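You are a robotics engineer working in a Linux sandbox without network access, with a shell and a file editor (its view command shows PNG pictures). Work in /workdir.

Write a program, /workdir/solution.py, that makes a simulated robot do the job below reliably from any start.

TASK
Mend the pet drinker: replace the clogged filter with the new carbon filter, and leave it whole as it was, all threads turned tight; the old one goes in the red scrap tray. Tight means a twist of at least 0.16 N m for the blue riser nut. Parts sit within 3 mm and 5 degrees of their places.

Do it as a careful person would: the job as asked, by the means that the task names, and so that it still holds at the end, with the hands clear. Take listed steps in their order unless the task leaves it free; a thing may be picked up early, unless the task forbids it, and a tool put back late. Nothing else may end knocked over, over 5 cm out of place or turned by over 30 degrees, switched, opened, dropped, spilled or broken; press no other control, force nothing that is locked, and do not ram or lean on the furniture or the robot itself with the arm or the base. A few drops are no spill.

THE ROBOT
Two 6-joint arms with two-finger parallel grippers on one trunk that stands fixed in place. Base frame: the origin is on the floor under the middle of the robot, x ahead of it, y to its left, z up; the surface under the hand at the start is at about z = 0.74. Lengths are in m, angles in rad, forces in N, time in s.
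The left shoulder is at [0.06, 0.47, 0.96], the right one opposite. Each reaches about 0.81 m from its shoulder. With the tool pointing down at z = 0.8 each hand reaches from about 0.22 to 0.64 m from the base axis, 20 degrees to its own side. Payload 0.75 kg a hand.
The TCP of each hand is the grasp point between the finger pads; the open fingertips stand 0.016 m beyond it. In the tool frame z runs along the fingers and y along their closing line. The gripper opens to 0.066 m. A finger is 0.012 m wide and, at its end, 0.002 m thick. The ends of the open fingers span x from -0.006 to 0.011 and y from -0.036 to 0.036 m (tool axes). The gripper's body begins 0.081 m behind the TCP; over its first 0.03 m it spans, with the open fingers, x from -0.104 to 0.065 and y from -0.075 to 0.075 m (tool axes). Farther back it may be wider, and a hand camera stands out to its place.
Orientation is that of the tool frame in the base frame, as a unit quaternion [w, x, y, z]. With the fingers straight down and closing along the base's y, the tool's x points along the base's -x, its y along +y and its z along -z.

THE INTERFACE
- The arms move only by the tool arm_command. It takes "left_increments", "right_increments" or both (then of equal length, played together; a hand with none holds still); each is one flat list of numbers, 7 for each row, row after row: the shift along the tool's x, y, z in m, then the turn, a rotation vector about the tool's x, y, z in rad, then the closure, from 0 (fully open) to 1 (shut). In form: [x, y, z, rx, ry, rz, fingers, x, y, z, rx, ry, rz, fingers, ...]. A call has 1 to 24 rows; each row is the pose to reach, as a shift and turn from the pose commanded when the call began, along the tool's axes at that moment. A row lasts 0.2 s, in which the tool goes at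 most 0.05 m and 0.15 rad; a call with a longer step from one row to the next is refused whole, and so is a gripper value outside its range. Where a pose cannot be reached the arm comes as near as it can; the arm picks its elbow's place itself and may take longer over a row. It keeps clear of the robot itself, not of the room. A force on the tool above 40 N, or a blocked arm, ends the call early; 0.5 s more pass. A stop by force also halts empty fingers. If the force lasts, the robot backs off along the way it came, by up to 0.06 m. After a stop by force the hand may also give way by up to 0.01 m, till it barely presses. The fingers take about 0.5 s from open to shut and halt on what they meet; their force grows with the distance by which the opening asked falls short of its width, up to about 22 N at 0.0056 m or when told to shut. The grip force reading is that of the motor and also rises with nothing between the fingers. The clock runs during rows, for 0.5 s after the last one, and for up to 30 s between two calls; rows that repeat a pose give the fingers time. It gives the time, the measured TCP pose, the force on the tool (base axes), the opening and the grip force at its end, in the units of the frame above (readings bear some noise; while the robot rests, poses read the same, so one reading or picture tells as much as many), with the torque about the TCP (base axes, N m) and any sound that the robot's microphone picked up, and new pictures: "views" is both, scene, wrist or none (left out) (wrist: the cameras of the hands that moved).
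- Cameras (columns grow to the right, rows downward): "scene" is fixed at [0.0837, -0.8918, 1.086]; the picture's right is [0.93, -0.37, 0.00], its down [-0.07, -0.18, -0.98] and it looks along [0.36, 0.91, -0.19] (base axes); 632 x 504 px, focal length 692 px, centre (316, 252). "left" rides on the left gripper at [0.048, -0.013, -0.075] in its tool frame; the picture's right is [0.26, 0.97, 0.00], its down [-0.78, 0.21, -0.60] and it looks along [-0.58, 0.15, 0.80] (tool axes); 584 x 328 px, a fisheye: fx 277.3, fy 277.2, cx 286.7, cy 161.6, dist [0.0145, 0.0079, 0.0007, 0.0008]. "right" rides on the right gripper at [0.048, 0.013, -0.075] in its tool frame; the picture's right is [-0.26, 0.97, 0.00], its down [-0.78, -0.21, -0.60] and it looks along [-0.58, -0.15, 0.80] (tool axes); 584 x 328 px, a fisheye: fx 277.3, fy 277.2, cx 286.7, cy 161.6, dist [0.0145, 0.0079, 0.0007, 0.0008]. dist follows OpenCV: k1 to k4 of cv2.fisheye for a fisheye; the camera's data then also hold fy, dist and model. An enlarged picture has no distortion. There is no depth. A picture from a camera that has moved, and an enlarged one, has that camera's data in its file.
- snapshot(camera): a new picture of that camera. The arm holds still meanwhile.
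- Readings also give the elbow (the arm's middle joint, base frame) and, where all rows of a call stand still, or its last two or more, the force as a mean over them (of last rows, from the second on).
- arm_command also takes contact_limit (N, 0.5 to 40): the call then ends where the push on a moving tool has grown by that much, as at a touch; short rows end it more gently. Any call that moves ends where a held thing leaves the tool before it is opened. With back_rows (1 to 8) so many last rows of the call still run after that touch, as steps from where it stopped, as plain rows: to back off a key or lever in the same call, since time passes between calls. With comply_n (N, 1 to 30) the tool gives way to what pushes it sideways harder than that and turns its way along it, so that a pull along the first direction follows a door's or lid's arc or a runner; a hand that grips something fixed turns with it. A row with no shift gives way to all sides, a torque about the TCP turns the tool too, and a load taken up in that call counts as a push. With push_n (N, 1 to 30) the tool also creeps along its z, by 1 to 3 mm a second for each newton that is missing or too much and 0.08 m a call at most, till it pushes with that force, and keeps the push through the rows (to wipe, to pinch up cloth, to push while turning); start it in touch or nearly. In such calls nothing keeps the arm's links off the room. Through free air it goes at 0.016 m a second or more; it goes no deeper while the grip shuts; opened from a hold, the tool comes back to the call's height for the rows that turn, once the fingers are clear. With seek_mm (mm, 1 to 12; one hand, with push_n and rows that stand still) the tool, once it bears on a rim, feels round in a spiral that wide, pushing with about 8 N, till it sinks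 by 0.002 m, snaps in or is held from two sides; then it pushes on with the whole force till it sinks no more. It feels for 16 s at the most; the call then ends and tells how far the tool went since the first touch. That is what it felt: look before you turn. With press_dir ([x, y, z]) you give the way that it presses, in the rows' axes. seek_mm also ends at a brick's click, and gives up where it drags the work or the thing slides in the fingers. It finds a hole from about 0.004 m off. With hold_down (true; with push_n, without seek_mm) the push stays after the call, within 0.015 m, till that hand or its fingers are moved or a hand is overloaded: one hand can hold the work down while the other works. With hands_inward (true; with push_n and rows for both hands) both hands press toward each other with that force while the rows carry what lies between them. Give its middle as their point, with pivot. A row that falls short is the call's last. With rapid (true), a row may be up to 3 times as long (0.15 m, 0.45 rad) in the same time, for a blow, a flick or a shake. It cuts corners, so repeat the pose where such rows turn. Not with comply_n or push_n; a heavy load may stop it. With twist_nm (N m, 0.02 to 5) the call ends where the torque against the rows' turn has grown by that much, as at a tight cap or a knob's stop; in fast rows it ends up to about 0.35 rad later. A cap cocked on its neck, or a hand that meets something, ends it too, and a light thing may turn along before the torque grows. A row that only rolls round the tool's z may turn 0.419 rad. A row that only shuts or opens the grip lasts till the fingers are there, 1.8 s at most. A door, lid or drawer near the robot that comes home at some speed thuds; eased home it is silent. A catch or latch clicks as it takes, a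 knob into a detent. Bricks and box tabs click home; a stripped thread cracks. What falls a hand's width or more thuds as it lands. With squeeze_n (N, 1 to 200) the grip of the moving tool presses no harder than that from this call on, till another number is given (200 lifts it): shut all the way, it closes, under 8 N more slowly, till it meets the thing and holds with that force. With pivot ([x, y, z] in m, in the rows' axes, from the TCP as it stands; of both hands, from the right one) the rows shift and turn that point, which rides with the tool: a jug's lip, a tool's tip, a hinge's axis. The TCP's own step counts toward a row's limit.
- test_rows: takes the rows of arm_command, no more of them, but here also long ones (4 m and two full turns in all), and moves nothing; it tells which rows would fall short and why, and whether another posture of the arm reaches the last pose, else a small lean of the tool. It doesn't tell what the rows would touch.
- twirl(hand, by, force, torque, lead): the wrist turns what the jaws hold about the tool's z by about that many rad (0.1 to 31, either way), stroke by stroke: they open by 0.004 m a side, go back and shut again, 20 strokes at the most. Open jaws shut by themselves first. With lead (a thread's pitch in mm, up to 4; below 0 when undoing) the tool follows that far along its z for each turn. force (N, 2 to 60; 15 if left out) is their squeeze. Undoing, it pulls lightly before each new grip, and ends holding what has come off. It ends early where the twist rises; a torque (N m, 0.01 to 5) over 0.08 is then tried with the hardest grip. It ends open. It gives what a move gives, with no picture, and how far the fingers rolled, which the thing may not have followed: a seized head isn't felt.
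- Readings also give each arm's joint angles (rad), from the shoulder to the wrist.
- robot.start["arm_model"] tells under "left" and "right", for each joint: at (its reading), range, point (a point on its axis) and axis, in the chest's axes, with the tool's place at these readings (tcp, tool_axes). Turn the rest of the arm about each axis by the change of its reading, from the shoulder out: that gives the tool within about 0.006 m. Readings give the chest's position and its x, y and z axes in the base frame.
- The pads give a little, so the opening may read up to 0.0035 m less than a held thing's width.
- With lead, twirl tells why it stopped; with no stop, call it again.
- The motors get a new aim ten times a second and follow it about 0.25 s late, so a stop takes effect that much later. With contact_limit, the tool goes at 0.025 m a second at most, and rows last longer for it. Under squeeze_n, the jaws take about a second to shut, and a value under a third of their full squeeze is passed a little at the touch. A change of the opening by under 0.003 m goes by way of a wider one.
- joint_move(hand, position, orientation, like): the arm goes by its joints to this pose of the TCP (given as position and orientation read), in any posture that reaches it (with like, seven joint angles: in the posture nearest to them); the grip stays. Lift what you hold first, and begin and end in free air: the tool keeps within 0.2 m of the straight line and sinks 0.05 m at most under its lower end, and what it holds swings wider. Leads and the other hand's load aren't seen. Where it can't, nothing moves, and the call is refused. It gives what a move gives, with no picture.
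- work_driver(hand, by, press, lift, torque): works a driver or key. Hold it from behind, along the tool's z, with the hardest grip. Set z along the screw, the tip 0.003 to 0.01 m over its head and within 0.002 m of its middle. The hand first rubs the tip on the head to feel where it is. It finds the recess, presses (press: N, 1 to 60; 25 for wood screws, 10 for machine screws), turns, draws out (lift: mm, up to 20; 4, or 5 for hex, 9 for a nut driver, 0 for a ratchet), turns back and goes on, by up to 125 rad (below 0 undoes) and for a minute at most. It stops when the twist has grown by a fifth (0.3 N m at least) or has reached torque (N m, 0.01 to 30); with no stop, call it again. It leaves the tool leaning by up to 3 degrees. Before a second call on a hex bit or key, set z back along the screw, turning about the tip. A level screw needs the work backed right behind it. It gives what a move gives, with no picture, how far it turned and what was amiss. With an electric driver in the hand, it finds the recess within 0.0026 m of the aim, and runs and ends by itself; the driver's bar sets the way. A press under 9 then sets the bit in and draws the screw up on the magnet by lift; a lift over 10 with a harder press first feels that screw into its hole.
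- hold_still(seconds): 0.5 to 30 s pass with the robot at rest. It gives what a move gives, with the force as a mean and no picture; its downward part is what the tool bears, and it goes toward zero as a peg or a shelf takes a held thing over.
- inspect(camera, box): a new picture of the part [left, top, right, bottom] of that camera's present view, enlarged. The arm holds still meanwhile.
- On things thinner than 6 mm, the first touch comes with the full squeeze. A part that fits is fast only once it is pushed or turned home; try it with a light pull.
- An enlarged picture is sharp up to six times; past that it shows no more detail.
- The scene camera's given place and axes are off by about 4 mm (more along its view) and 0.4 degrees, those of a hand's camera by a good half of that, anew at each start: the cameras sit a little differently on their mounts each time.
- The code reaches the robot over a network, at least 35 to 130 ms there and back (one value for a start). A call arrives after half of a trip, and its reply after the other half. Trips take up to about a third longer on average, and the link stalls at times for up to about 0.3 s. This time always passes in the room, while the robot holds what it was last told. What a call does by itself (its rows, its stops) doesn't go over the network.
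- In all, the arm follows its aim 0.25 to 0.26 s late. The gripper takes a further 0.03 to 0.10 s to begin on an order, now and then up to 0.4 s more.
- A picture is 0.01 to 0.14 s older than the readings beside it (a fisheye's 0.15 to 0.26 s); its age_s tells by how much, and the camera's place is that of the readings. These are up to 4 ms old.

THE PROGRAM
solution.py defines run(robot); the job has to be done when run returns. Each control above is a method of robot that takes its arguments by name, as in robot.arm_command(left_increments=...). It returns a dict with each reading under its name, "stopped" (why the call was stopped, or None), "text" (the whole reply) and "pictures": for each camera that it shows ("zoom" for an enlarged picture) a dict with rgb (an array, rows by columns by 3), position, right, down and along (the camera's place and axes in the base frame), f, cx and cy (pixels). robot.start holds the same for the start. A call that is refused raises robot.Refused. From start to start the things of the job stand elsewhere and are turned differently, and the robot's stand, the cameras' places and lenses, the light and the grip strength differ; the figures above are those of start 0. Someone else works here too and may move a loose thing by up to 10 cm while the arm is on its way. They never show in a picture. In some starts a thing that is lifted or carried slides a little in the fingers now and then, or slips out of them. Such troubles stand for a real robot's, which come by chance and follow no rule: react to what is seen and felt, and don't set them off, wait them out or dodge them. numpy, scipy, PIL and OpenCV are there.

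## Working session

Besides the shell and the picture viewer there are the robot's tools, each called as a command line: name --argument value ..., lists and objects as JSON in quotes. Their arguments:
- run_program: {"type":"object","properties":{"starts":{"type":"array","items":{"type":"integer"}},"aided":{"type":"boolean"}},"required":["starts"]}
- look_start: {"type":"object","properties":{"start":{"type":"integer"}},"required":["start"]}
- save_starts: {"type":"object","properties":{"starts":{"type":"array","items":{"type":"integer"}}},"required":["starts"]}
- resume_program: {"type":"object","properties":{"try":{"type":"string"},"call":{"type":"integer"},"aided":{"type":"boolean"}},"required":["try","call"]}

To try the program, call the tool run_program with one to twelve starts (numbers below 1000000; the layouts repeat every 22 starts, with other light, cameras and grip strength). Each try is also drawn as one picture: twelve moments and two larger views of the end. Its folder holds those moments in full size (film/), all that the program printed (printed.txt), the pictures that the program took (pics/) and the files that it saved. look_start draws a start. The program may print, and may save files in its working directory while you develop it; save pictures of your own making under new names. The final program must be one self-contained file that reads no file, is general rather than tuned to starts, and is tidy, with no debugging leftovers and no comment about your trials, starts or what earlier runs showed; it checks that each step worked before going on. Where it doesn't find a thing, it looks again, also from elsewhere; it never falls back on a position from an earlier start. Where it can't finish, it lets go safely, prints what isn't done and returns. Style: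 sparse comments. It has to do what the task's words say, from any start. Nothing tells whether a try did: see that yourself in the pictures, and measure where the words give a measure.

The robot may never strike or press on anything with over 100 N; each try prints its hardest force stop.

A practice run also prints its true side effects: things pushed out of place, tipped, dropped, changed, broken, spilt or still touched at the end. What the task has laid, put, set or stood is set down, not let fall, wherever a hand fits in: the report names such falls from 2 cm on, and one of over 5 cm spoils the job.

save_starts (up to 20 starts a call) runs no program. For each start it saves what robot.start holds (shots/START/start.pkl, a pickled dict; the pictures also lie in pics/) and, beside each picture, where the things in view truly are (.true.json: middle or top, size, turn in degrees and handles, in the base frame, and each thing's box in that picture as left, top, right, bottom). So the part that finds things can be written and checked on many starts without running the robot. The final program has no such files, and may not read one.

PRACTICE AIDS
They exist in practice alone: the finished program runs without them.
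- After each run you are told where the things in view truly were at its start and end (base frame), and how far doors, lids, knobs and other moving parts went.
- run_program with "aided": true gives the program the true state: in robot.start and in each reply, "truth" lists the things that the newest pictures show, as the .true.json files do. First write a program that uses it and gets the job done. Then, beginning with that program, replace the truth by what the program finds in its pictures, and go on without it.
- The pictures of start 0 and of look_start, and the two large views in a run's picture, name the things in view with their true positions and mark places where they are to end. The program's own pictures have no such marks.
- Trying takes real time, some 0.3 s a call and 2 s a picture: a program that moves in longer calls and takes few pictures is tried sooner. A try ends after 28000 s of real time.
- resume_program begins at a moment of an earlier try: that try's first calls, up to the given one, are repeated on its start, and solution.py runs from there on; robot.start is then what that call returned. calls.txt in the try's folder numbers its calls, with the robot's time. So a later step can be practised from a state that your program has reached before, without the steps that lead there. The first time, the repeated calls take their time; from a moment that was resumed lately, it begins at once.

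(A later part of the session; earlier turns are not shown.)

```bash
cd /workdir && cat build.sh && wc -l src/*.py && cat src/a_geom.py src/b_arm.py
```

```text
#!/bin/sh
cd /workdir; if [ "$1" = final ]; then cat src/a_geom.py src/b_arm.py src/c_see.py src/d_job.py > solution.py; else cat src/a_geom.py src/b_arm.py src/c_see.py src/d_job.py src/dbg.py $1 > solution.py; fi
python3 -c "import solution"
  132 src/a_geom.py
  271 src/b_arm.py
  204 src/c_see.py
  593 src/d_job.py
   62 src/dbg.py
 1262 total
"""Mends the pet drinker: takes it apart, swaps the filter and puts it together again."""
from contextlib import suppress
from itertools import islice

import cv2
import numpy as np
from scipy.ndimage import map_coordinates, maximum_filter1d
from scipy.optimize import least_squares
from scipy.spatial.transform import Rotation

MM = 1e-3
UP = np.array([0.0, 0.0, 1.0])
DOWN = np.diag([-1.0, 1.0, -1.0])
TIP = 16 * MM
FULL_OPENING = 66 * MM
CLOSE_UP, WIDE = [150, 0, 430, 240], [110, 0, 470, 230]


class Trouble(Exception):
    """The job cannot go on."""


class Setback(Trouble):
    """A step went wrong and may be tried again."""


class Slip(Setback):
    """The held part has left the fingers."""


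def rot(vector):
    return Rotation.from_rotvec(vector).as_matrix()


def rotvec(matrix):
    return Rotation.from_matrix(matrix).as_rotvec()


def orthonormal(matrix):
    u, _, v = np.linalg.svd(matrix)
    return u @ v


def wrap(angle, period=2 * np.pi):
    return (angle + period / 2) % period - period / 2


def flat(a, b):
    return float(np.hypot(a[0] - b[0], a[1] - b[1]))


def at(place, z):
    return np.array([place[0], place[1], z])


def circle(radius, z, count=48, phase=0.0):
    a = phase + np.arange(count) * 2 * np.pi / count
    return np.c_[radius * np.cos(a), radius * np.sin(a), np.full(count, z)]


def camera_axes(picture):
    return orthonormal(np.array([picture['right'], picture['down'], picture['along']]).T)


class View:
    """A picture together with the pose of its camera."""

    def __init__(self, picture, R=None, t=None):
        self.rgb = np.asarray(picture['rgb'])
        self.R = camera_axes(picture) if R is None else R
        self.t = np.array(picture['position']) if t is None else t
        self.f = np.array([picture['f'], picture.get('fy', picture['f'])])
        self.c = np.array([picture['cx'], picture['cy']])
        self.dist = picture.get('dist')
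        self.smooth = cv2.GaussianBlur(self.rgb.astype(np.float32), (0, 0), 0.7)
        self.grey = cv2.cvtColor(self.rgb, cv2.COLOR_RGB2GRAY).astype(np.float32)
        self.clear = np.pad(np.ones(np.array(self.grey.shape) - 8, np.uint8), 4)

    def _stretch(self, theta):
        return 1 + sum(k * theta ** (2 * i + 2) for i, k in enumerate(self.dist))

    def project(self, points):
        X = (np.asarray(points) - self.t) @ self.R
        if self.dist is None:
            return X[..., :2] / np.maximum(X[..., 2:], 1e-4) * self.f + self.c
        r = np.linalg.norm(X[..., :2], axis=-1, keepdims=True) + 1e-12
        theta = np.arctan2(r, X[..., 2:])
        return X[..., :2] / r * theta * self._stretch(theta) * self.f + self.c

    def on_level(self, uv, z):
        xy = (np.asarray(uv, float) - self.c) / self.f
        if self.dist is not None:
            d = theta = np.linalg.norm(xy, axis=-1, keepdims=True) + 1e-12
            for _ in range(8):
                theta = d / self._stretch(theta)
            xy = xy / d * np.tan(np.minimum(theta, 1.5))
        ray = np.concatenate([xy, np.ones_like(xy[..., :1])], -1) @ self.R.T
        return self.t + ray * (z - self.t[2]) / np.minimum(ray[..., 2:], -1e-3)

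    def hide(self, corners):
        hull = cv2.convexHull(np.clip(self.project(corners), -9000, 9000).astype(np.int32))
        cv2.fillConvexPoly(self.clear, hull, 0)
        cv2.polylines(self.clear, [hull], True, 0, 13)

    def shows(self, uv):
        return sample(self.clear, uv) > 0

    def scale(self, point):
        """Pixels to the metre at that point."""
        return self.f[0] / np.linalg.norm(point - self.t)


def sample(image, uv):
    return map_coordinates(image, [uv[..., 1], uv[..., 0]], order=1, mode='nearest')


def find_edges(image, uv, normals, reach):
    """The offset and the strength of the steepest fall (in colour: change) of the image along each normal."""
    steps = np.arange(-reach - 1.5, reach + 1.51, 0.5)
    lines = uv[:, None] + steps[None, :, None] * normals[:, None]
    profile = np.array([sample(channel, lines) for channel in cv2.split(image)])
    fall = profile[..., :-4] - profile[..., 4:]
    fall = fall[0] if len(fall) == 1 else np.linalg.norm(fall, axis=0)
    steps = steps[2:-2]
    k = np.argmax((fall * (1 - 0.4 * (steps / reach) ** 2))[:, 1:-1], axis=1) + 1
    a, b, c = (fall[np.arange(len(k)), k + i] for i in (-1, 0, 1))
    return steps[k] + 0.5 * np.clip(0.5 * (c - a) / np.maximum(2 * b - a - c, 1e-6), -1, 1), b


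def unit_normals(tangents):
    n = np.c_[tangents[:, 1], -tangents[:, 0]]
    return n / (np.linalg.norm(n, axis=1, keepdims=True) + 1e-9)


JOINTS = [0, 1, 3, 4, 5, 6]
PLAY = np.array([4, 10.5, 7, 1.2, 2.3, 4.5]) * 1e-3
# Outline of the fingertips in the left hand's camera, from each finger's inner face, in mm.
FINGER_EDGES = {
    -1: [((10.25, -7.3, 3.6), (10.25, -3.3, 7.3)), ((7.0, 0, 16), (-0.2, 0, 16)), ((-1.9, 0, 14), (-3.45, 0, -3))],
    1: [((10.25, 2.6, 7.6), (10.25, 7.3, 4.15)), ((-0.2, 0, 16), (7.0, 0, 16)), ((-5.15, 0, -1.5), (-2.05, 0, 14))],
}
FINGER_HULL = np.array([(9, 0, 16), (-2, 0, 16), (10.5, 0, 10), (10.5, 36, -23), (-7, 0, -40), (-7, 30, -50)]) * MM


def hand_points(opening):
    """Points on the underside of the hand, in the tool frame."""
    body = [(x, y, -81) for x in np.linspace(-104, 65, 9) for y in np.linspace(-75, 75, 8)]
    camera = [(x, y, -68) for x in (40, 65) for y in (-25, 0, 25)]
    fingers = [(x, side * (opening / MM / 2 + 3 + min(42, 0.68 * up)), 16 - up)
               for x in (-6, 11) for side in (-1, 1) for up in range(0, 90, 10)]
    return np.array(body + camera + fingers + [(0, 0, 16)]) * MM


def yaw_of(R):
    return float(np.arctan2(-R[0, 1], R[1, 1]))


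def posture(yaw=0.0, lean=0.0):
    """The tool pointing down, turned by yaw, with its fingers leaning forward."""
    return rot([0, 0, yaw]) @ rot([0, -lean, 0]) @ DOWN


class Arm:
    """One arm, moved in corrected coordinates and with the joints' friction allowed for."""

    def __init__(self, robot, side):
        self.robot, self.side = robot, side
        start = robot.start
        model = start['arm_model'][side]
        chest = np.array(start['chest position'])
        self.zero = np.array(model['at'])[JOINTS]
        self.limits = np.array(model['range'])[JOINTS]
        self.points = np.array(model['point'])[JOINTS] + chest
        self.axes = np.array(model['axis'])[JOINTS]
        self.axes /= np.linalg.norm(self.axes, axis=1, keepdims=True)
        self.home = np.array(model['tcp']) + chest, orthonormal(np.array(model['tool_axes']).T)
        self.shoulder = self.points[1]
        self.turn_error, self.shift_error = np.eye(3), np.zeros(3)
        self.closure, self.held, self.foot, self.mounted, self.told = 0.0, None, None, False, ''
        self.read(start)
        self.aim = self.q.copy()
        picture = start['pictures'][side]
        self.camera_R = self.read_R.T @ camera_axes(picture)
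        self.camera_t = self.read_R.T @ (picture['position'] - self.read_p)
        self.lens = View(picture, self.camera_R, self.camera_t)

    def read(self, reply):
        self.stopped = reply['stopped']
        self.told += reply['text']
        self.q = np.array(reply[self.side + '_joint angles'])[JOINTS]
        self.read_p = np.array(reply[self.side + '_position'])
        self.read_R = Rotation.from_quat(np.roll(reply[self.side + '_orientation'], -1)).as_matrix()
        self.opening = reply[self.side + '_opening']
        self.push, self.twist = reply[self.side + '_ft_force'][2], reply[self.side + '_ft_torque'][2]

    @property
    def p(self):
        return self.read_p + self.shift_error

    @property
    def R(self):
        return self.turn_error @ self.read_R

    @property
    def yaw(self):
        return yaw_of(self.R)

    @property
    def load(self):
        """Where the foot of the held part is."""
        return self.p + self.R @ self.foot

    def forward(self, q):
        R, t, axes, points = np.eye(3), np.zeros(3), [], []
        for axis, point, turn in zip(self.axes, self.points, rot(self.axes * (q - self.zero)[:, None])):
            axes.append(R @ axis)
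            points.append(R @ point + t)
            t, R = t + R @ (point - turn @ point), R @ turn
        p = R @ self.home[0] + t
        return p, R @ self.home[1], np.r_[np.cross(axes, p - np.array(points)).T, np.array(axes).T]

    def joints_for(self, p, R, q):
        p, R = p - self.shift_error, self.turn_error.T @ R
        low, high = self.limits[:, 0] + 0.03, self.limits[:, 1] - 0.03
        low[2] = 0.25
        weight = np.array([1, 1, 1, 0.1, 0.1, 0.1])
        for _ in range(25):
            p1, R1, J = self.forward(q)
            error, J = np.r_[p - p1, rotvec(R @ R1.T)] * weight, J * weight[:, None]
            if np.abs(error).max() < 2e-5:
                break
            damped = J.T @ J + 2e-5 * np.eye(6)
            step = np.linalg.solve(damped, J.T @ error)
            stuck = ((q <= low) & (step < 0)) | ((q >= high) & (step > 0))
            step = np.linalg.solve(damped + np.diag(1e3 * stuck), J.T @ error)
            q = np.clip(q + step * min(1, 0.3 / np.abs(step).max()), low, high)
        return q

    def reaches(self, p, R):
        q = self.joints_for(p, R, self.zero)
        p1, R1, _ = self.forward(q)
        return q[2] > 0.5 and np.linalg.norm(p1 + self.shift_error - p) < MM and np.linalg.norm(rotvec(self.turn_error @ R1 @ R.T)) < 0.01

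    def command(self, rows, **options):
        self.read(self.robot.arm_command(**{self.side + '_increments': [float(x) for x in np.ravel(rows)]}, **options))
        if self.stopped:
            self.aim = self.q.copy()
        if self.held and (self.opening < self.held.hub - 6 * MM or 'left the tool' in (self.stopped or '')):
            part, self.held = self.held, None
            raise Slip(f'the {part.name} slipped out of the fingers')

    def send(self, aims, closure=None, **options):
        """Plays joint aims as rows of arm_command."""
        self.closure = self.closure if closure is None else closure
        for first in range(0, len(aims), 24):
            p0, R0, _ = self.forward(self.aim)
            poses = [self.forward(q) for q in aims[first:first + 24]]
            self.aim = aims[first:first + 24][-1].copy()
            self.command([[*(R0.T @ (p - p0)), *rotvec(R0.T @ R), self.closure] for p, R, _ in poses], **options)
            if self.stopped:
                return

    def follow(self, path, closure=None, touching=False, **options):
        """Runs along joint positions; each joint's aim leads it by its friction."""
        before, last, aim = self.q.copy(), self.q, self.aim.copy()
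        way, aims = np.zeros(6), []
        for q in path:
            going = np.abs(q - last) > 7e-4
            way = np.where(going, np.sign(q - last), way)
            last = np.where(going, q, last)
            goal = np.where(way == 0, aim, last + way * PLAY)
            (p0, R0, _), (p1, R1, _) = self.forward(aim), self.forward(goal)
            count = int(max(np.linalg.norm(p1 - p0) / 0.045, np.linalg.norm(rotvec(R1 @ R0.T)) / 0.14)) + 1
            aims += [aim + (goal - aim) * (k + 1) / count for k in range(count)]
            aim = goal
        self.send(aims + [aim], closure, **options)
        if touching:
            return
        if self.stopped:
            raise Setback(f'the {self.side} hand met something')
        moved = (self.q - before) * way > 2.5e-3
        likely = np.where(moved, self.q + way * PLAY, np.clip(self.aim, self.q - PLAY, self.q + PLAY))
        self.aim += (likely - self.aim) * (0.9 if np.abs(last - before).max() > 0.1 else 0.6)

    def move(self, *poses, step=0.03, **options):
        """Goes along straight lines through the poses."""
        q, path = self.q, []
        p0, R0, _ = self.forward(q)
        offset = p0 - self.read_p
        p0, R0 = self.p, self.turn_error @ R0
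        for p1, R1 in poses:
            turn = rotvec(R1 @ R0.T)
            count = int(max(np.linalg.norm(p1 - p0) / step, np.linalg.norm(turn) / 0.12)) + 1
            for k in np.arange(1, count + 1) / count:
                q = self.joints_for(p0 + (p1 - p0) * k + offset, rot(turn * k) @ R0, q)
                path.append(q)
            p0, R0 = p1, R1
        self.follow(path, **options)

    def settle(self, p, R, across=MM, height=1.5 * MM):
        """Small corrections, for which the hand may lean a little."""
        weight = 1 / np.array([0.3 * MM, 0.3 * MM, 0.5 * height, 0.015, 0.015, 0.01])
        firmness = np.diag(1 / np.array([3e-3, 3e-3, 3e-3, 0.01, 0.015, 0.05]) ** 2)
        for _ in range(4):
            error = np.r_[p - self.p, rotvec(R @ self.R.T)]
            if np.hypot(*error[:2]) < across and abs(error[2]) < height and np.abs(error[3:]).max() < 0.025:
                return
            error[2] *= abs(error[2]) > height
            if np.linalg.norm(error[:3]) > 4 * MM or np.abs(error[3:]).max() > 0.04:
                self.move((self.p + error[:3], R))
                continue
            J = self.forward(self.q)[2] * weight[:, None]
            self.follow([self.q + 0.8 * np.linalg.solve(J.T @ J + firmness, J.T @ (error * weight))])

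    def lower(self, place, firm=4.0, beyond=2 * MM, **options):
        """Lowers the held part's foot to the place, or until it bears on something. Tells whether it bears."""
        R, z = self.R, place[2]
        for _ in range(4):
            self.move((at(place, z - beyond) - R @ self.foot, R), step=0.003 + (self.load[2] - z) / 12, touching=True, **options)
            if self.push > firm or self.stopped:
                return True
            if self.load[2] < place[2]:
                break
            z -= max(self.load[2] - place[2], 1.5 * MM)
        return False

    def roll(self, angle, rise=0.0, step=0.3, **options):
        """Turns the wrist alone, anticlockwise as seen from above."""
        count = int(abs(angle) / step) + 1
        p, R, _ = self.forward(self.aim)
        self.aim = self.joints_for(p + self.shift_error - R[:, 2] * rise, self.turn_error @ R, self.aim)
        self.aim[5] += angle
        self.command([[0, 0, -rise * k, 0, 0, -angle * k, self.closure] for k in np.r_[np.arange(1, count + 1) / count, 1]], **options)

    def open(self, opening):
        self.held = None
        self.send([self.aim], float(np.clip(1 - opening / FULL_OPENING, 0, 1)))

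    def grasp(self, part):
        self.open(0)
        if abs(self.opening - part.hub) > 3 * MM:
            raise Setback(f'the fingers did not close on the {part.name}')
        self.held = part

    def view_of(self, picture):
        view = View(picture, self.R @ self.camera_R, self.p + self.R @ self.camera_t)
        for sign in (-1, 1):
            view.hide(self.p + (FINGER_HULL + [0, self.opening / 2, 0]) * [1, sign, 1] @ self.R.T)
        return view

    def picture(self, box):
        reply = self.robot.inspect(camera=self.side, box=[int(x) for x in box])
        self.told += reply['text']
        return reply['pictures']['zoom']

    def look(self, toward=None):
        box = np.array(WIDE)
        if toward is not None:
            column = self.lens.project(self.R.T @ (toward - self.p))[0]
            box[[0, 2]] += int(np.clip(column - box[[0, 2]].mean(), -box[0], self.lens.grey.shape[1] - box[2]))
        return self.view_of(self.picture(box))

    def hide_load(self, view):
        view.hide(self.load + np.r_[circle(self.held.radius, 0), circle(self.held.radius, 0.7 * self.held.height)])
        return view

    def level(self, found, z):
        """Corrects the readings by a part that is known to lie level at the height z."""
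        fix = rot(np.cross(found.axis, UP))
        p = self.p + fix @ (found.p - self.p)
        self.turn_error = fix @ self.turn_error
        self.shift_error[2] += z - p[2]
        return at(p, z)

    def find_mount(self):
        """Finds the camera's place on the hand from the open fingertips in its picture."""
        if self.mounted:
            return
        mirror = np.array([1, 1 if self.side == 'left' else -1, 1])
        view = View(self.picture(CLOSE_UP), self.camera_R, self.camera_t)
        points, ahead = [], []
        for sign, edges in FINGER_EDGES.items():
            for a, b in np.array(edges) * MM + [0, sign * self.opening / 2, 0]:
                points += [(a + (b - a) * k) * mirror for k in np.linspace(0, 1, 10)]
                ahead += [(b - a) * mirror * 0.01] * 10
        points = np.array(points)
        normals = unit_normals(view.project(points + ahead) - view.project(points)) * mirror[1]
        dark = -np.log(cv2.GaussianBlur(view.grey, (0, 0), 0.8) + 60)
        shifts = np.mgrid[-7:7.1:0.5, -7:7.1:0.5, -4:4.1:1].reshape(3, -1).T * MM
        uv = view.project(points - shifts[:, None])
        shift = shifts[np.argmax((sample(dark, uv - 3 * normals) - sample(dark, uv + 3 * normals)).sum(1))]
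        for reach in (5, 3):
            uv = view.project(points - shift)
            offsets, strength = find_edges(-view.grey, uv, normals, reach)
            good = strength > 12
            if good.mean() < 0.7:
                return
            found = uv + offsets[:, None] * normals
            fit = least_squares(lambda s: ((view.project(points - s * MM) - found) * normals).sum(1)[good],
                                shift / MM, loss='soft_l1', f_scale=0.5)
            shift = fit.x * MM
        if np.median(np.abs(fit.fun)) < 0.8:
            self.camera_t, self.mounted = self.camera_t + shift, True
```

```bash
cd /workdir && cat src/c_see.py
```

```text
BOARD, RISER_TOP = 0.749, 0.895
ROUND = np.arange(96) * np.pi / 48
LOBED = 1 + 0.074 * np.cos(8 * ROUND)
SQUARE = (np.cos(ROUND + np.pi / 4) ** 12 + np.sin(ROUND + np.pi / 4) ** 12) ** (-1 / 12)


def tint(*weights):
    return lambda rgb: rgb @ np.array(weights, np.float32) / (rgb.sum(-1) + 40)


ORANGE, GREEN, BLUE, RED = tint(1, 0, -1), tint(-0.5, 1, -0.5), tint(-1, 0, 1), tint(1, -1, 0)


def whiteness(rgb):
    return 0.5 * np.log(cv2.morphologyEx(rgb.min(-1), cv2.MORPH_CLOSE, np.ones((5, 5), np.uint8)) + 60)


class Part:
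    """A thing's shape. Lengths are given in mm and heights count from its foot.

    profile: radius and height of the rings that make its outline; swell: their shape, if not round
    marks: radius, height and number of each ring of dark marks; fold: how often its look repeats in a turn
    hollow: radius within its rim; hub: width where it is gripped; tips: height of the fingertips then; mouth: height of its bore's lower end
    """

    def __init__(self, name, radius, height, seat=BOARD, hollow=0, hub=0, tips=0, mouth=0, fold=0,
                 colour=None, edge=None, profile=(), swell=1, pattern=0, upright=5, marks=(), mark_size=0):
        self.name, self.seat, self.fold, self.upright = name, seat, fold, upright
        self.colour, self.edge = colour, edge or colour
        self.radius, self.height, self.hollow, self.hub, self.tips, self.mouth, self.pattern, self.mark_size = (
            np.array([radius, height, hollow, hub, tips, mouth, pattern, mark_size]) * MM)
        self.marks = [(r * MM, z * MM, count) for r, z, count in marks]
        self.rings = np.array([circle(r * MM * swell, z * MM, 96) for r, z in profile])


CAP = Part('cap', 11, 17, 0.888, hub=21, tips=3, upright=200, colour=ORANGE, profile=[(11, 0), (11, 12.5), (9.8, 14.3), (5, 16.3)])
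LEAF = Part('leaf', 31, 14, 0.873, hub=23, tips=9.5, fold=8, colour=GREEN, profile=[(29, 0), (29, 3)], swell=LOBED, pattern=29)
NUT = Part('nut', 17, 13, 0.860, hub=32, tips=3, upright=200, colour=BLUE, profile=[(16.6, 0), (16.6, 12.5)])
DISH = Part('dish', 87, 17, 0.843, hollow=76, hub=27, tips=8, fold=24, marks=[(66.6, 3, 24)], mark_size=8)
SIEVE = Part('sieve', 62, 22, 0.821, hub=25, tips=14, mouth=8, fold=6, mark_size=5,
             marks=[(22, 9, 12), (30, 8.3, 18), (38, 7.5, 24), (46, 6.5, 30)])
OLD = Part('clogged filter', 55, 22, 0.807, hub=25, tips=13.5, fold=6, colour=ORANGE, edge=whiteness,
           profile=[(55, 0), (55, 10)], pattern=49)
NEW = Part('new filter', 55, 22, 0.807, hub=25, tips=13.5, fold=6, colour=whiteness, profile=[(55, 0), (55, 10)], pattern=35)
TANK = Part('tank', 85, 85, upright=500, colour=BLUE, profile=[(83, 3), (85, 85)])
TRAY = Part('tray', 90, 30, fold=4, upright=300, colour=RED, profile=[(70, 0), (71, 30)], swell=SQUARE, pattern=84)


class Sighting:
    """Where a part's foot is, and how the part is turned."""

    def __init__(self, x, support):
        self.p, self.yaw, self.support = np.array(x[:3]), x[5], support
        self.axis = rot([x[3], x[4], 0])[:, 2]
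        self.tilt = float(np.degrees(np.arccos(min(1.0, self.axis[2]))))


def placed(points, x):
    return points @ (rot([x[3], x[4], 0]) @ rot([0, 0, x[5]])).T + x[:3]


def refine(misses, x, pull):
    """Least squares in which large misses count for little."""
    for _ in range(3):
        weight = 1 / np.hypot(1, misses(x) / max(0.7, 1.5 * np.median(np.abs(misses(x)))))
        x = least_squares(lambda y: np.r_[misses(y) * weight, pull(y)], x, x_scale=[1, 1, 1, 20, 20, 20], max_nfev=3).x
    return x


def dark_spots(view, size):
    """Middles of the dark marks narrower than size pixels on a lighter ground."""
    k = int(size) // 2 * 2 + 3
    grey = cv2.GaussianBlur(view.grey, (0, 0), 0.6)
    ground = cv2.morphologyEx(grey, cv2.MORPH_CLOSE, np.ones((k, k), np.uint8))
    depth = 1 - grey / (ground + 1)
    deepest = cv2.dilate(depth, np.ones((5, 5), np.uint8))
    count, labels, stats, _ = cv2.connectedComponentsWithStats(((depth > np.maximum(0.2, deepest / 2)) & (ground > 45)).astype(np.uint8))
    spots = []
    for i in range(1, count):
        x, y, w, h, area = stats[i]
        box = np.s_[max(y - 1, 0):y + h + 1, max(x - 1, 0):x + w + 1]
        if area < 3 + (size / 9) ** 2 or max(w, h) > 2 * k or not view.clear[box].all():
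            continue
        weight = cv2.dilate((labels[box] == i).astype(np.uint8), np.ones((3, 3))) * np.clip(depth[box] - 0.1, 0, 1)
        rows, columns = np.indices(weight.shape)
        spots.append(np.array([(columns * weight).sum(), (rows * weight).sum()]) / weight.sum() + [x - 1, y - 1])
    return np.array(spots).reshape(-1, 2)


def fit_marks(view, part, spots, x):
    model = np.concatenate([circle(*ring) for ring in part.marks])
    for tolerance in np.array([0.75, 0.5, 0.25, 0.12, 0.09]) * part.mark_size:
        uv = view.project(placed(model, x))
        gaps = np.linalg.norm(uv[:, None] - spots[None], axis=2)
        good = gaps.min(1) < tolerance * view.scale(x[:3]) + 0.3
        if good.sum() < 7 * len(part.marks):
            return None
        seen = spots[gaps.argmin(1)[good]]
        x = refine(lambda y: (view.project(placed(model[good], y)) - seen).ravel(), x, lambda y: y[3:5] * 2)
    around = placed(model[:, None] + circle(0.8 * part.mark_size, 0, 8), x)
    return Sighting(x, good.sum() / (view.shows(view.project(around)).all(1) | good).sum())


def see_marks(view, part, near, spread):
    """Sightings of a part by its rings of marks."""
    radius, height, _ = part.marks[-1]
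    spots = dark_spots(view, part.mark_size * view.f[0] / max(view.t[2] - near[2], 0.07))
    spots = spots[np.linalg.norm(view.on_level(spots, near[2] + height)[:, :2] - near[:2], axis=1) < spread + part.radius]
    P = view.on_level(spots, near[2] + height)[:, :2]
    i, j = np.triu_indices(len(P), 1)
    length = np.linalg.norm(P[j] - P[i], axis=1)
    i, j, length = (a[(length > 0.6 * radius) & (length < 1.7 * radius)] for a in (i, j, length))
    middle, across = (P[i] + P[j]) / 2, unit_normals(P[j] - P[i]) * np.sqrt(radius ** 2 - length ** 2 / 4)[:, None]
    centres = np.r_[middle + across, middle - across]
    centres = centres[np.linalg.norm(centres - near[:2], axis=1) < spread]
    centres = centres[::len(centres) // 3000 + 1]
    yaws = np.arange(24) * 2 * np.pi / part.fold / 24
    score = np.zeros((len(centres), len(yaws)))
    for radius, height, count in part.marks:
        d = view.on_level(spots, near[2] + height)[None, :, :2] - centres[:, None]
        off = (np.linalg.norm(d, axis=2) - radius) / (0.6 * part.mark_size)
        beat = np.exp(1j * count * np.arctan2(d[..., 1], d[..., 0]) - off ** 2).sum(1)
        score += (beat[:, None] * np.exp(-1j * count * yaws)).real
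    for _ in range(6 if len(centres) else 0):
        k, turn = np.unravel_index(np.argmax(score), score.shape)
        yield fit_marks(view, part, spots, np.r_[centres[k], near[2], 0, 0, yaws[turn]])
        score[np.linalg.norm(centres - centres[k], axis=1) < 0.5 * part.mark_size] = -1


def likely_places(view, part, shade, near, spread):
    """Places where a round patch of the part's size and colour stands out, best first."""
    cell = part.radius / 8
    steps = np.arange(-int(spread / cell) - 12, int(spread / cell) + 13) * cell
    grid = np.dstack([*np.meshgrid(steps, steps), np.full((len(steps),) * 2, part.rings[:2, 0, 2].max())]) + near
    uv = view.project(grid)
    seen = view.shows(uv).astype(np.float32)
    values = sample(shade, uv)
    plan = np.maximum(values - np.median(values[seen > 0] if seen.any() else 0), 0) * seen
    r = np.hypot(*np.mgrid[-12:13, -12:13])
    inner, outer = (cv2.filter2D(plan, -1, ring / ring.sum()) / (cv2.filter2D(seen, -1, ring / ring.sum()) + 0.2)
                    for ring in ((r > 4) & (r < 7.9), (r > 8.5) & (r < 11)))
    score = np.where(np.linalg.norm(grid[..., :2] - near[:2], axis=2) < spread, inner - outer, -1)
    peaks = (score == cv2.dilate(score, np.ones((5, 5)))) & (score > 0.03)
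    return [at(p, near[2]) for p in grid[peaks][np.argsort(-score[peaks])[:5]]]


def pattern_yaw(view, part, shade, x):
    uv = view.project(placed(circle(part.pattern, part.rings[-1, 0, 2], 240), np.r_[x[:5], 0]))
    seen = view.shows(uv)
    values = sample(shade, uv) * seen
    beat = (values - values.sum() / max(seen.sum(), 1)) * seen * np.exp(1j * part.fold * np.arange(240) * np.pi / 120)
    return np.angle(beat.sum()) / part.fold


def fit_outline(view, part, shade, place):
    x = np.r_[place, 0, 0, 0]
    for step, reach in enumerate(np.array([3, 2, 1, 0.5, 0.4]) * (1.1 * MM + part.radius / 22)):
        if part.fold and step < 4:
            x[5] = pattern_yaw(view, part, shade, x)
        rings = view.project(placed(part.rings, x))
        normals = unit_normals(np.roll(rings[0], 1, 0) - np.roll(rings[0], -1, 0))
        points = part.rings[np.argmax((rings * normals).sum(-1), 0), np.arange(96)]
        uv = view.project(placed(points, x))
        offsets, strength = find_edges(shade, uv, normals, max(reach * view.scale(x[:3]), 2.5))
        found = uv + offsets[:, None] * normals
        found += find_edges(view.smooth, found, normals, 2)[0][:, None] * normals
        seen = view.shows(uv)
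        good = seen & view.shows(found) & (strength > max(0.025, 0.3 * np.percentile(strength * seen, 80)))
        if good.sum() < 20:
            return None

        def misses(y):
            return ((view.project(placed(points, y)) - found) * normals).sum(1)[good]

        firm = np.array([150, *part.upright * np.ones(2)]) * (8 if step < 2 else 1)
        x = refine(misses, x, lambda y, yaw=x[5]: np.r_[(y[2:5] - [place[2], 0, 0]) * firm, y[5] - yaw])
    close = np.abs(misses(x)) < 0.7 + (0.7 * MM + part.radius / 200) * view.scale(x[:3])
    return Sighting(x, close.sum() / max(seen.sum(), 36))


def see_outline(view, part, near, spread):
    """Sightings of a part by its outline."""
    rgb = view.smooth
    edge = part.edge(rgb)
    for place in [near] + likely_places(view, part, part.colour(rgb), near, spread):
        found = fit_outline(view, part, edge, place)
        if found and 0.3 < found.support < 0.9:
            found = max(found, fit_outline(view, part, edge, at(found.p, near[2])) or found, key=lambda s: s.support)
        if found and part.edge is whiteness:
            uv = view.project(found.p + circle(48 * MM, 9 * MM))
            if (np.median(sample(ORANGE(rgb), uv)[view.shows(uv)]) > 0.16) != (part is OLD):
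                continue
        yield found


def see(view, part, near, spread=0.015, rise=0.012):
    """The part within spread of near and within rise of that height, or None."""
    near, enough = np.array(near, float), 0.62 if spread < 0.05 or part.marks else 0.75
    for found in (see_marks if part.marks else see_outline)(view, part, near, spread):
        if found and found.support > enough and flat(found.p, near) < spread + 0.005 and abs(found.p[2] - near[2]) < rise:
            return found
    return None
```

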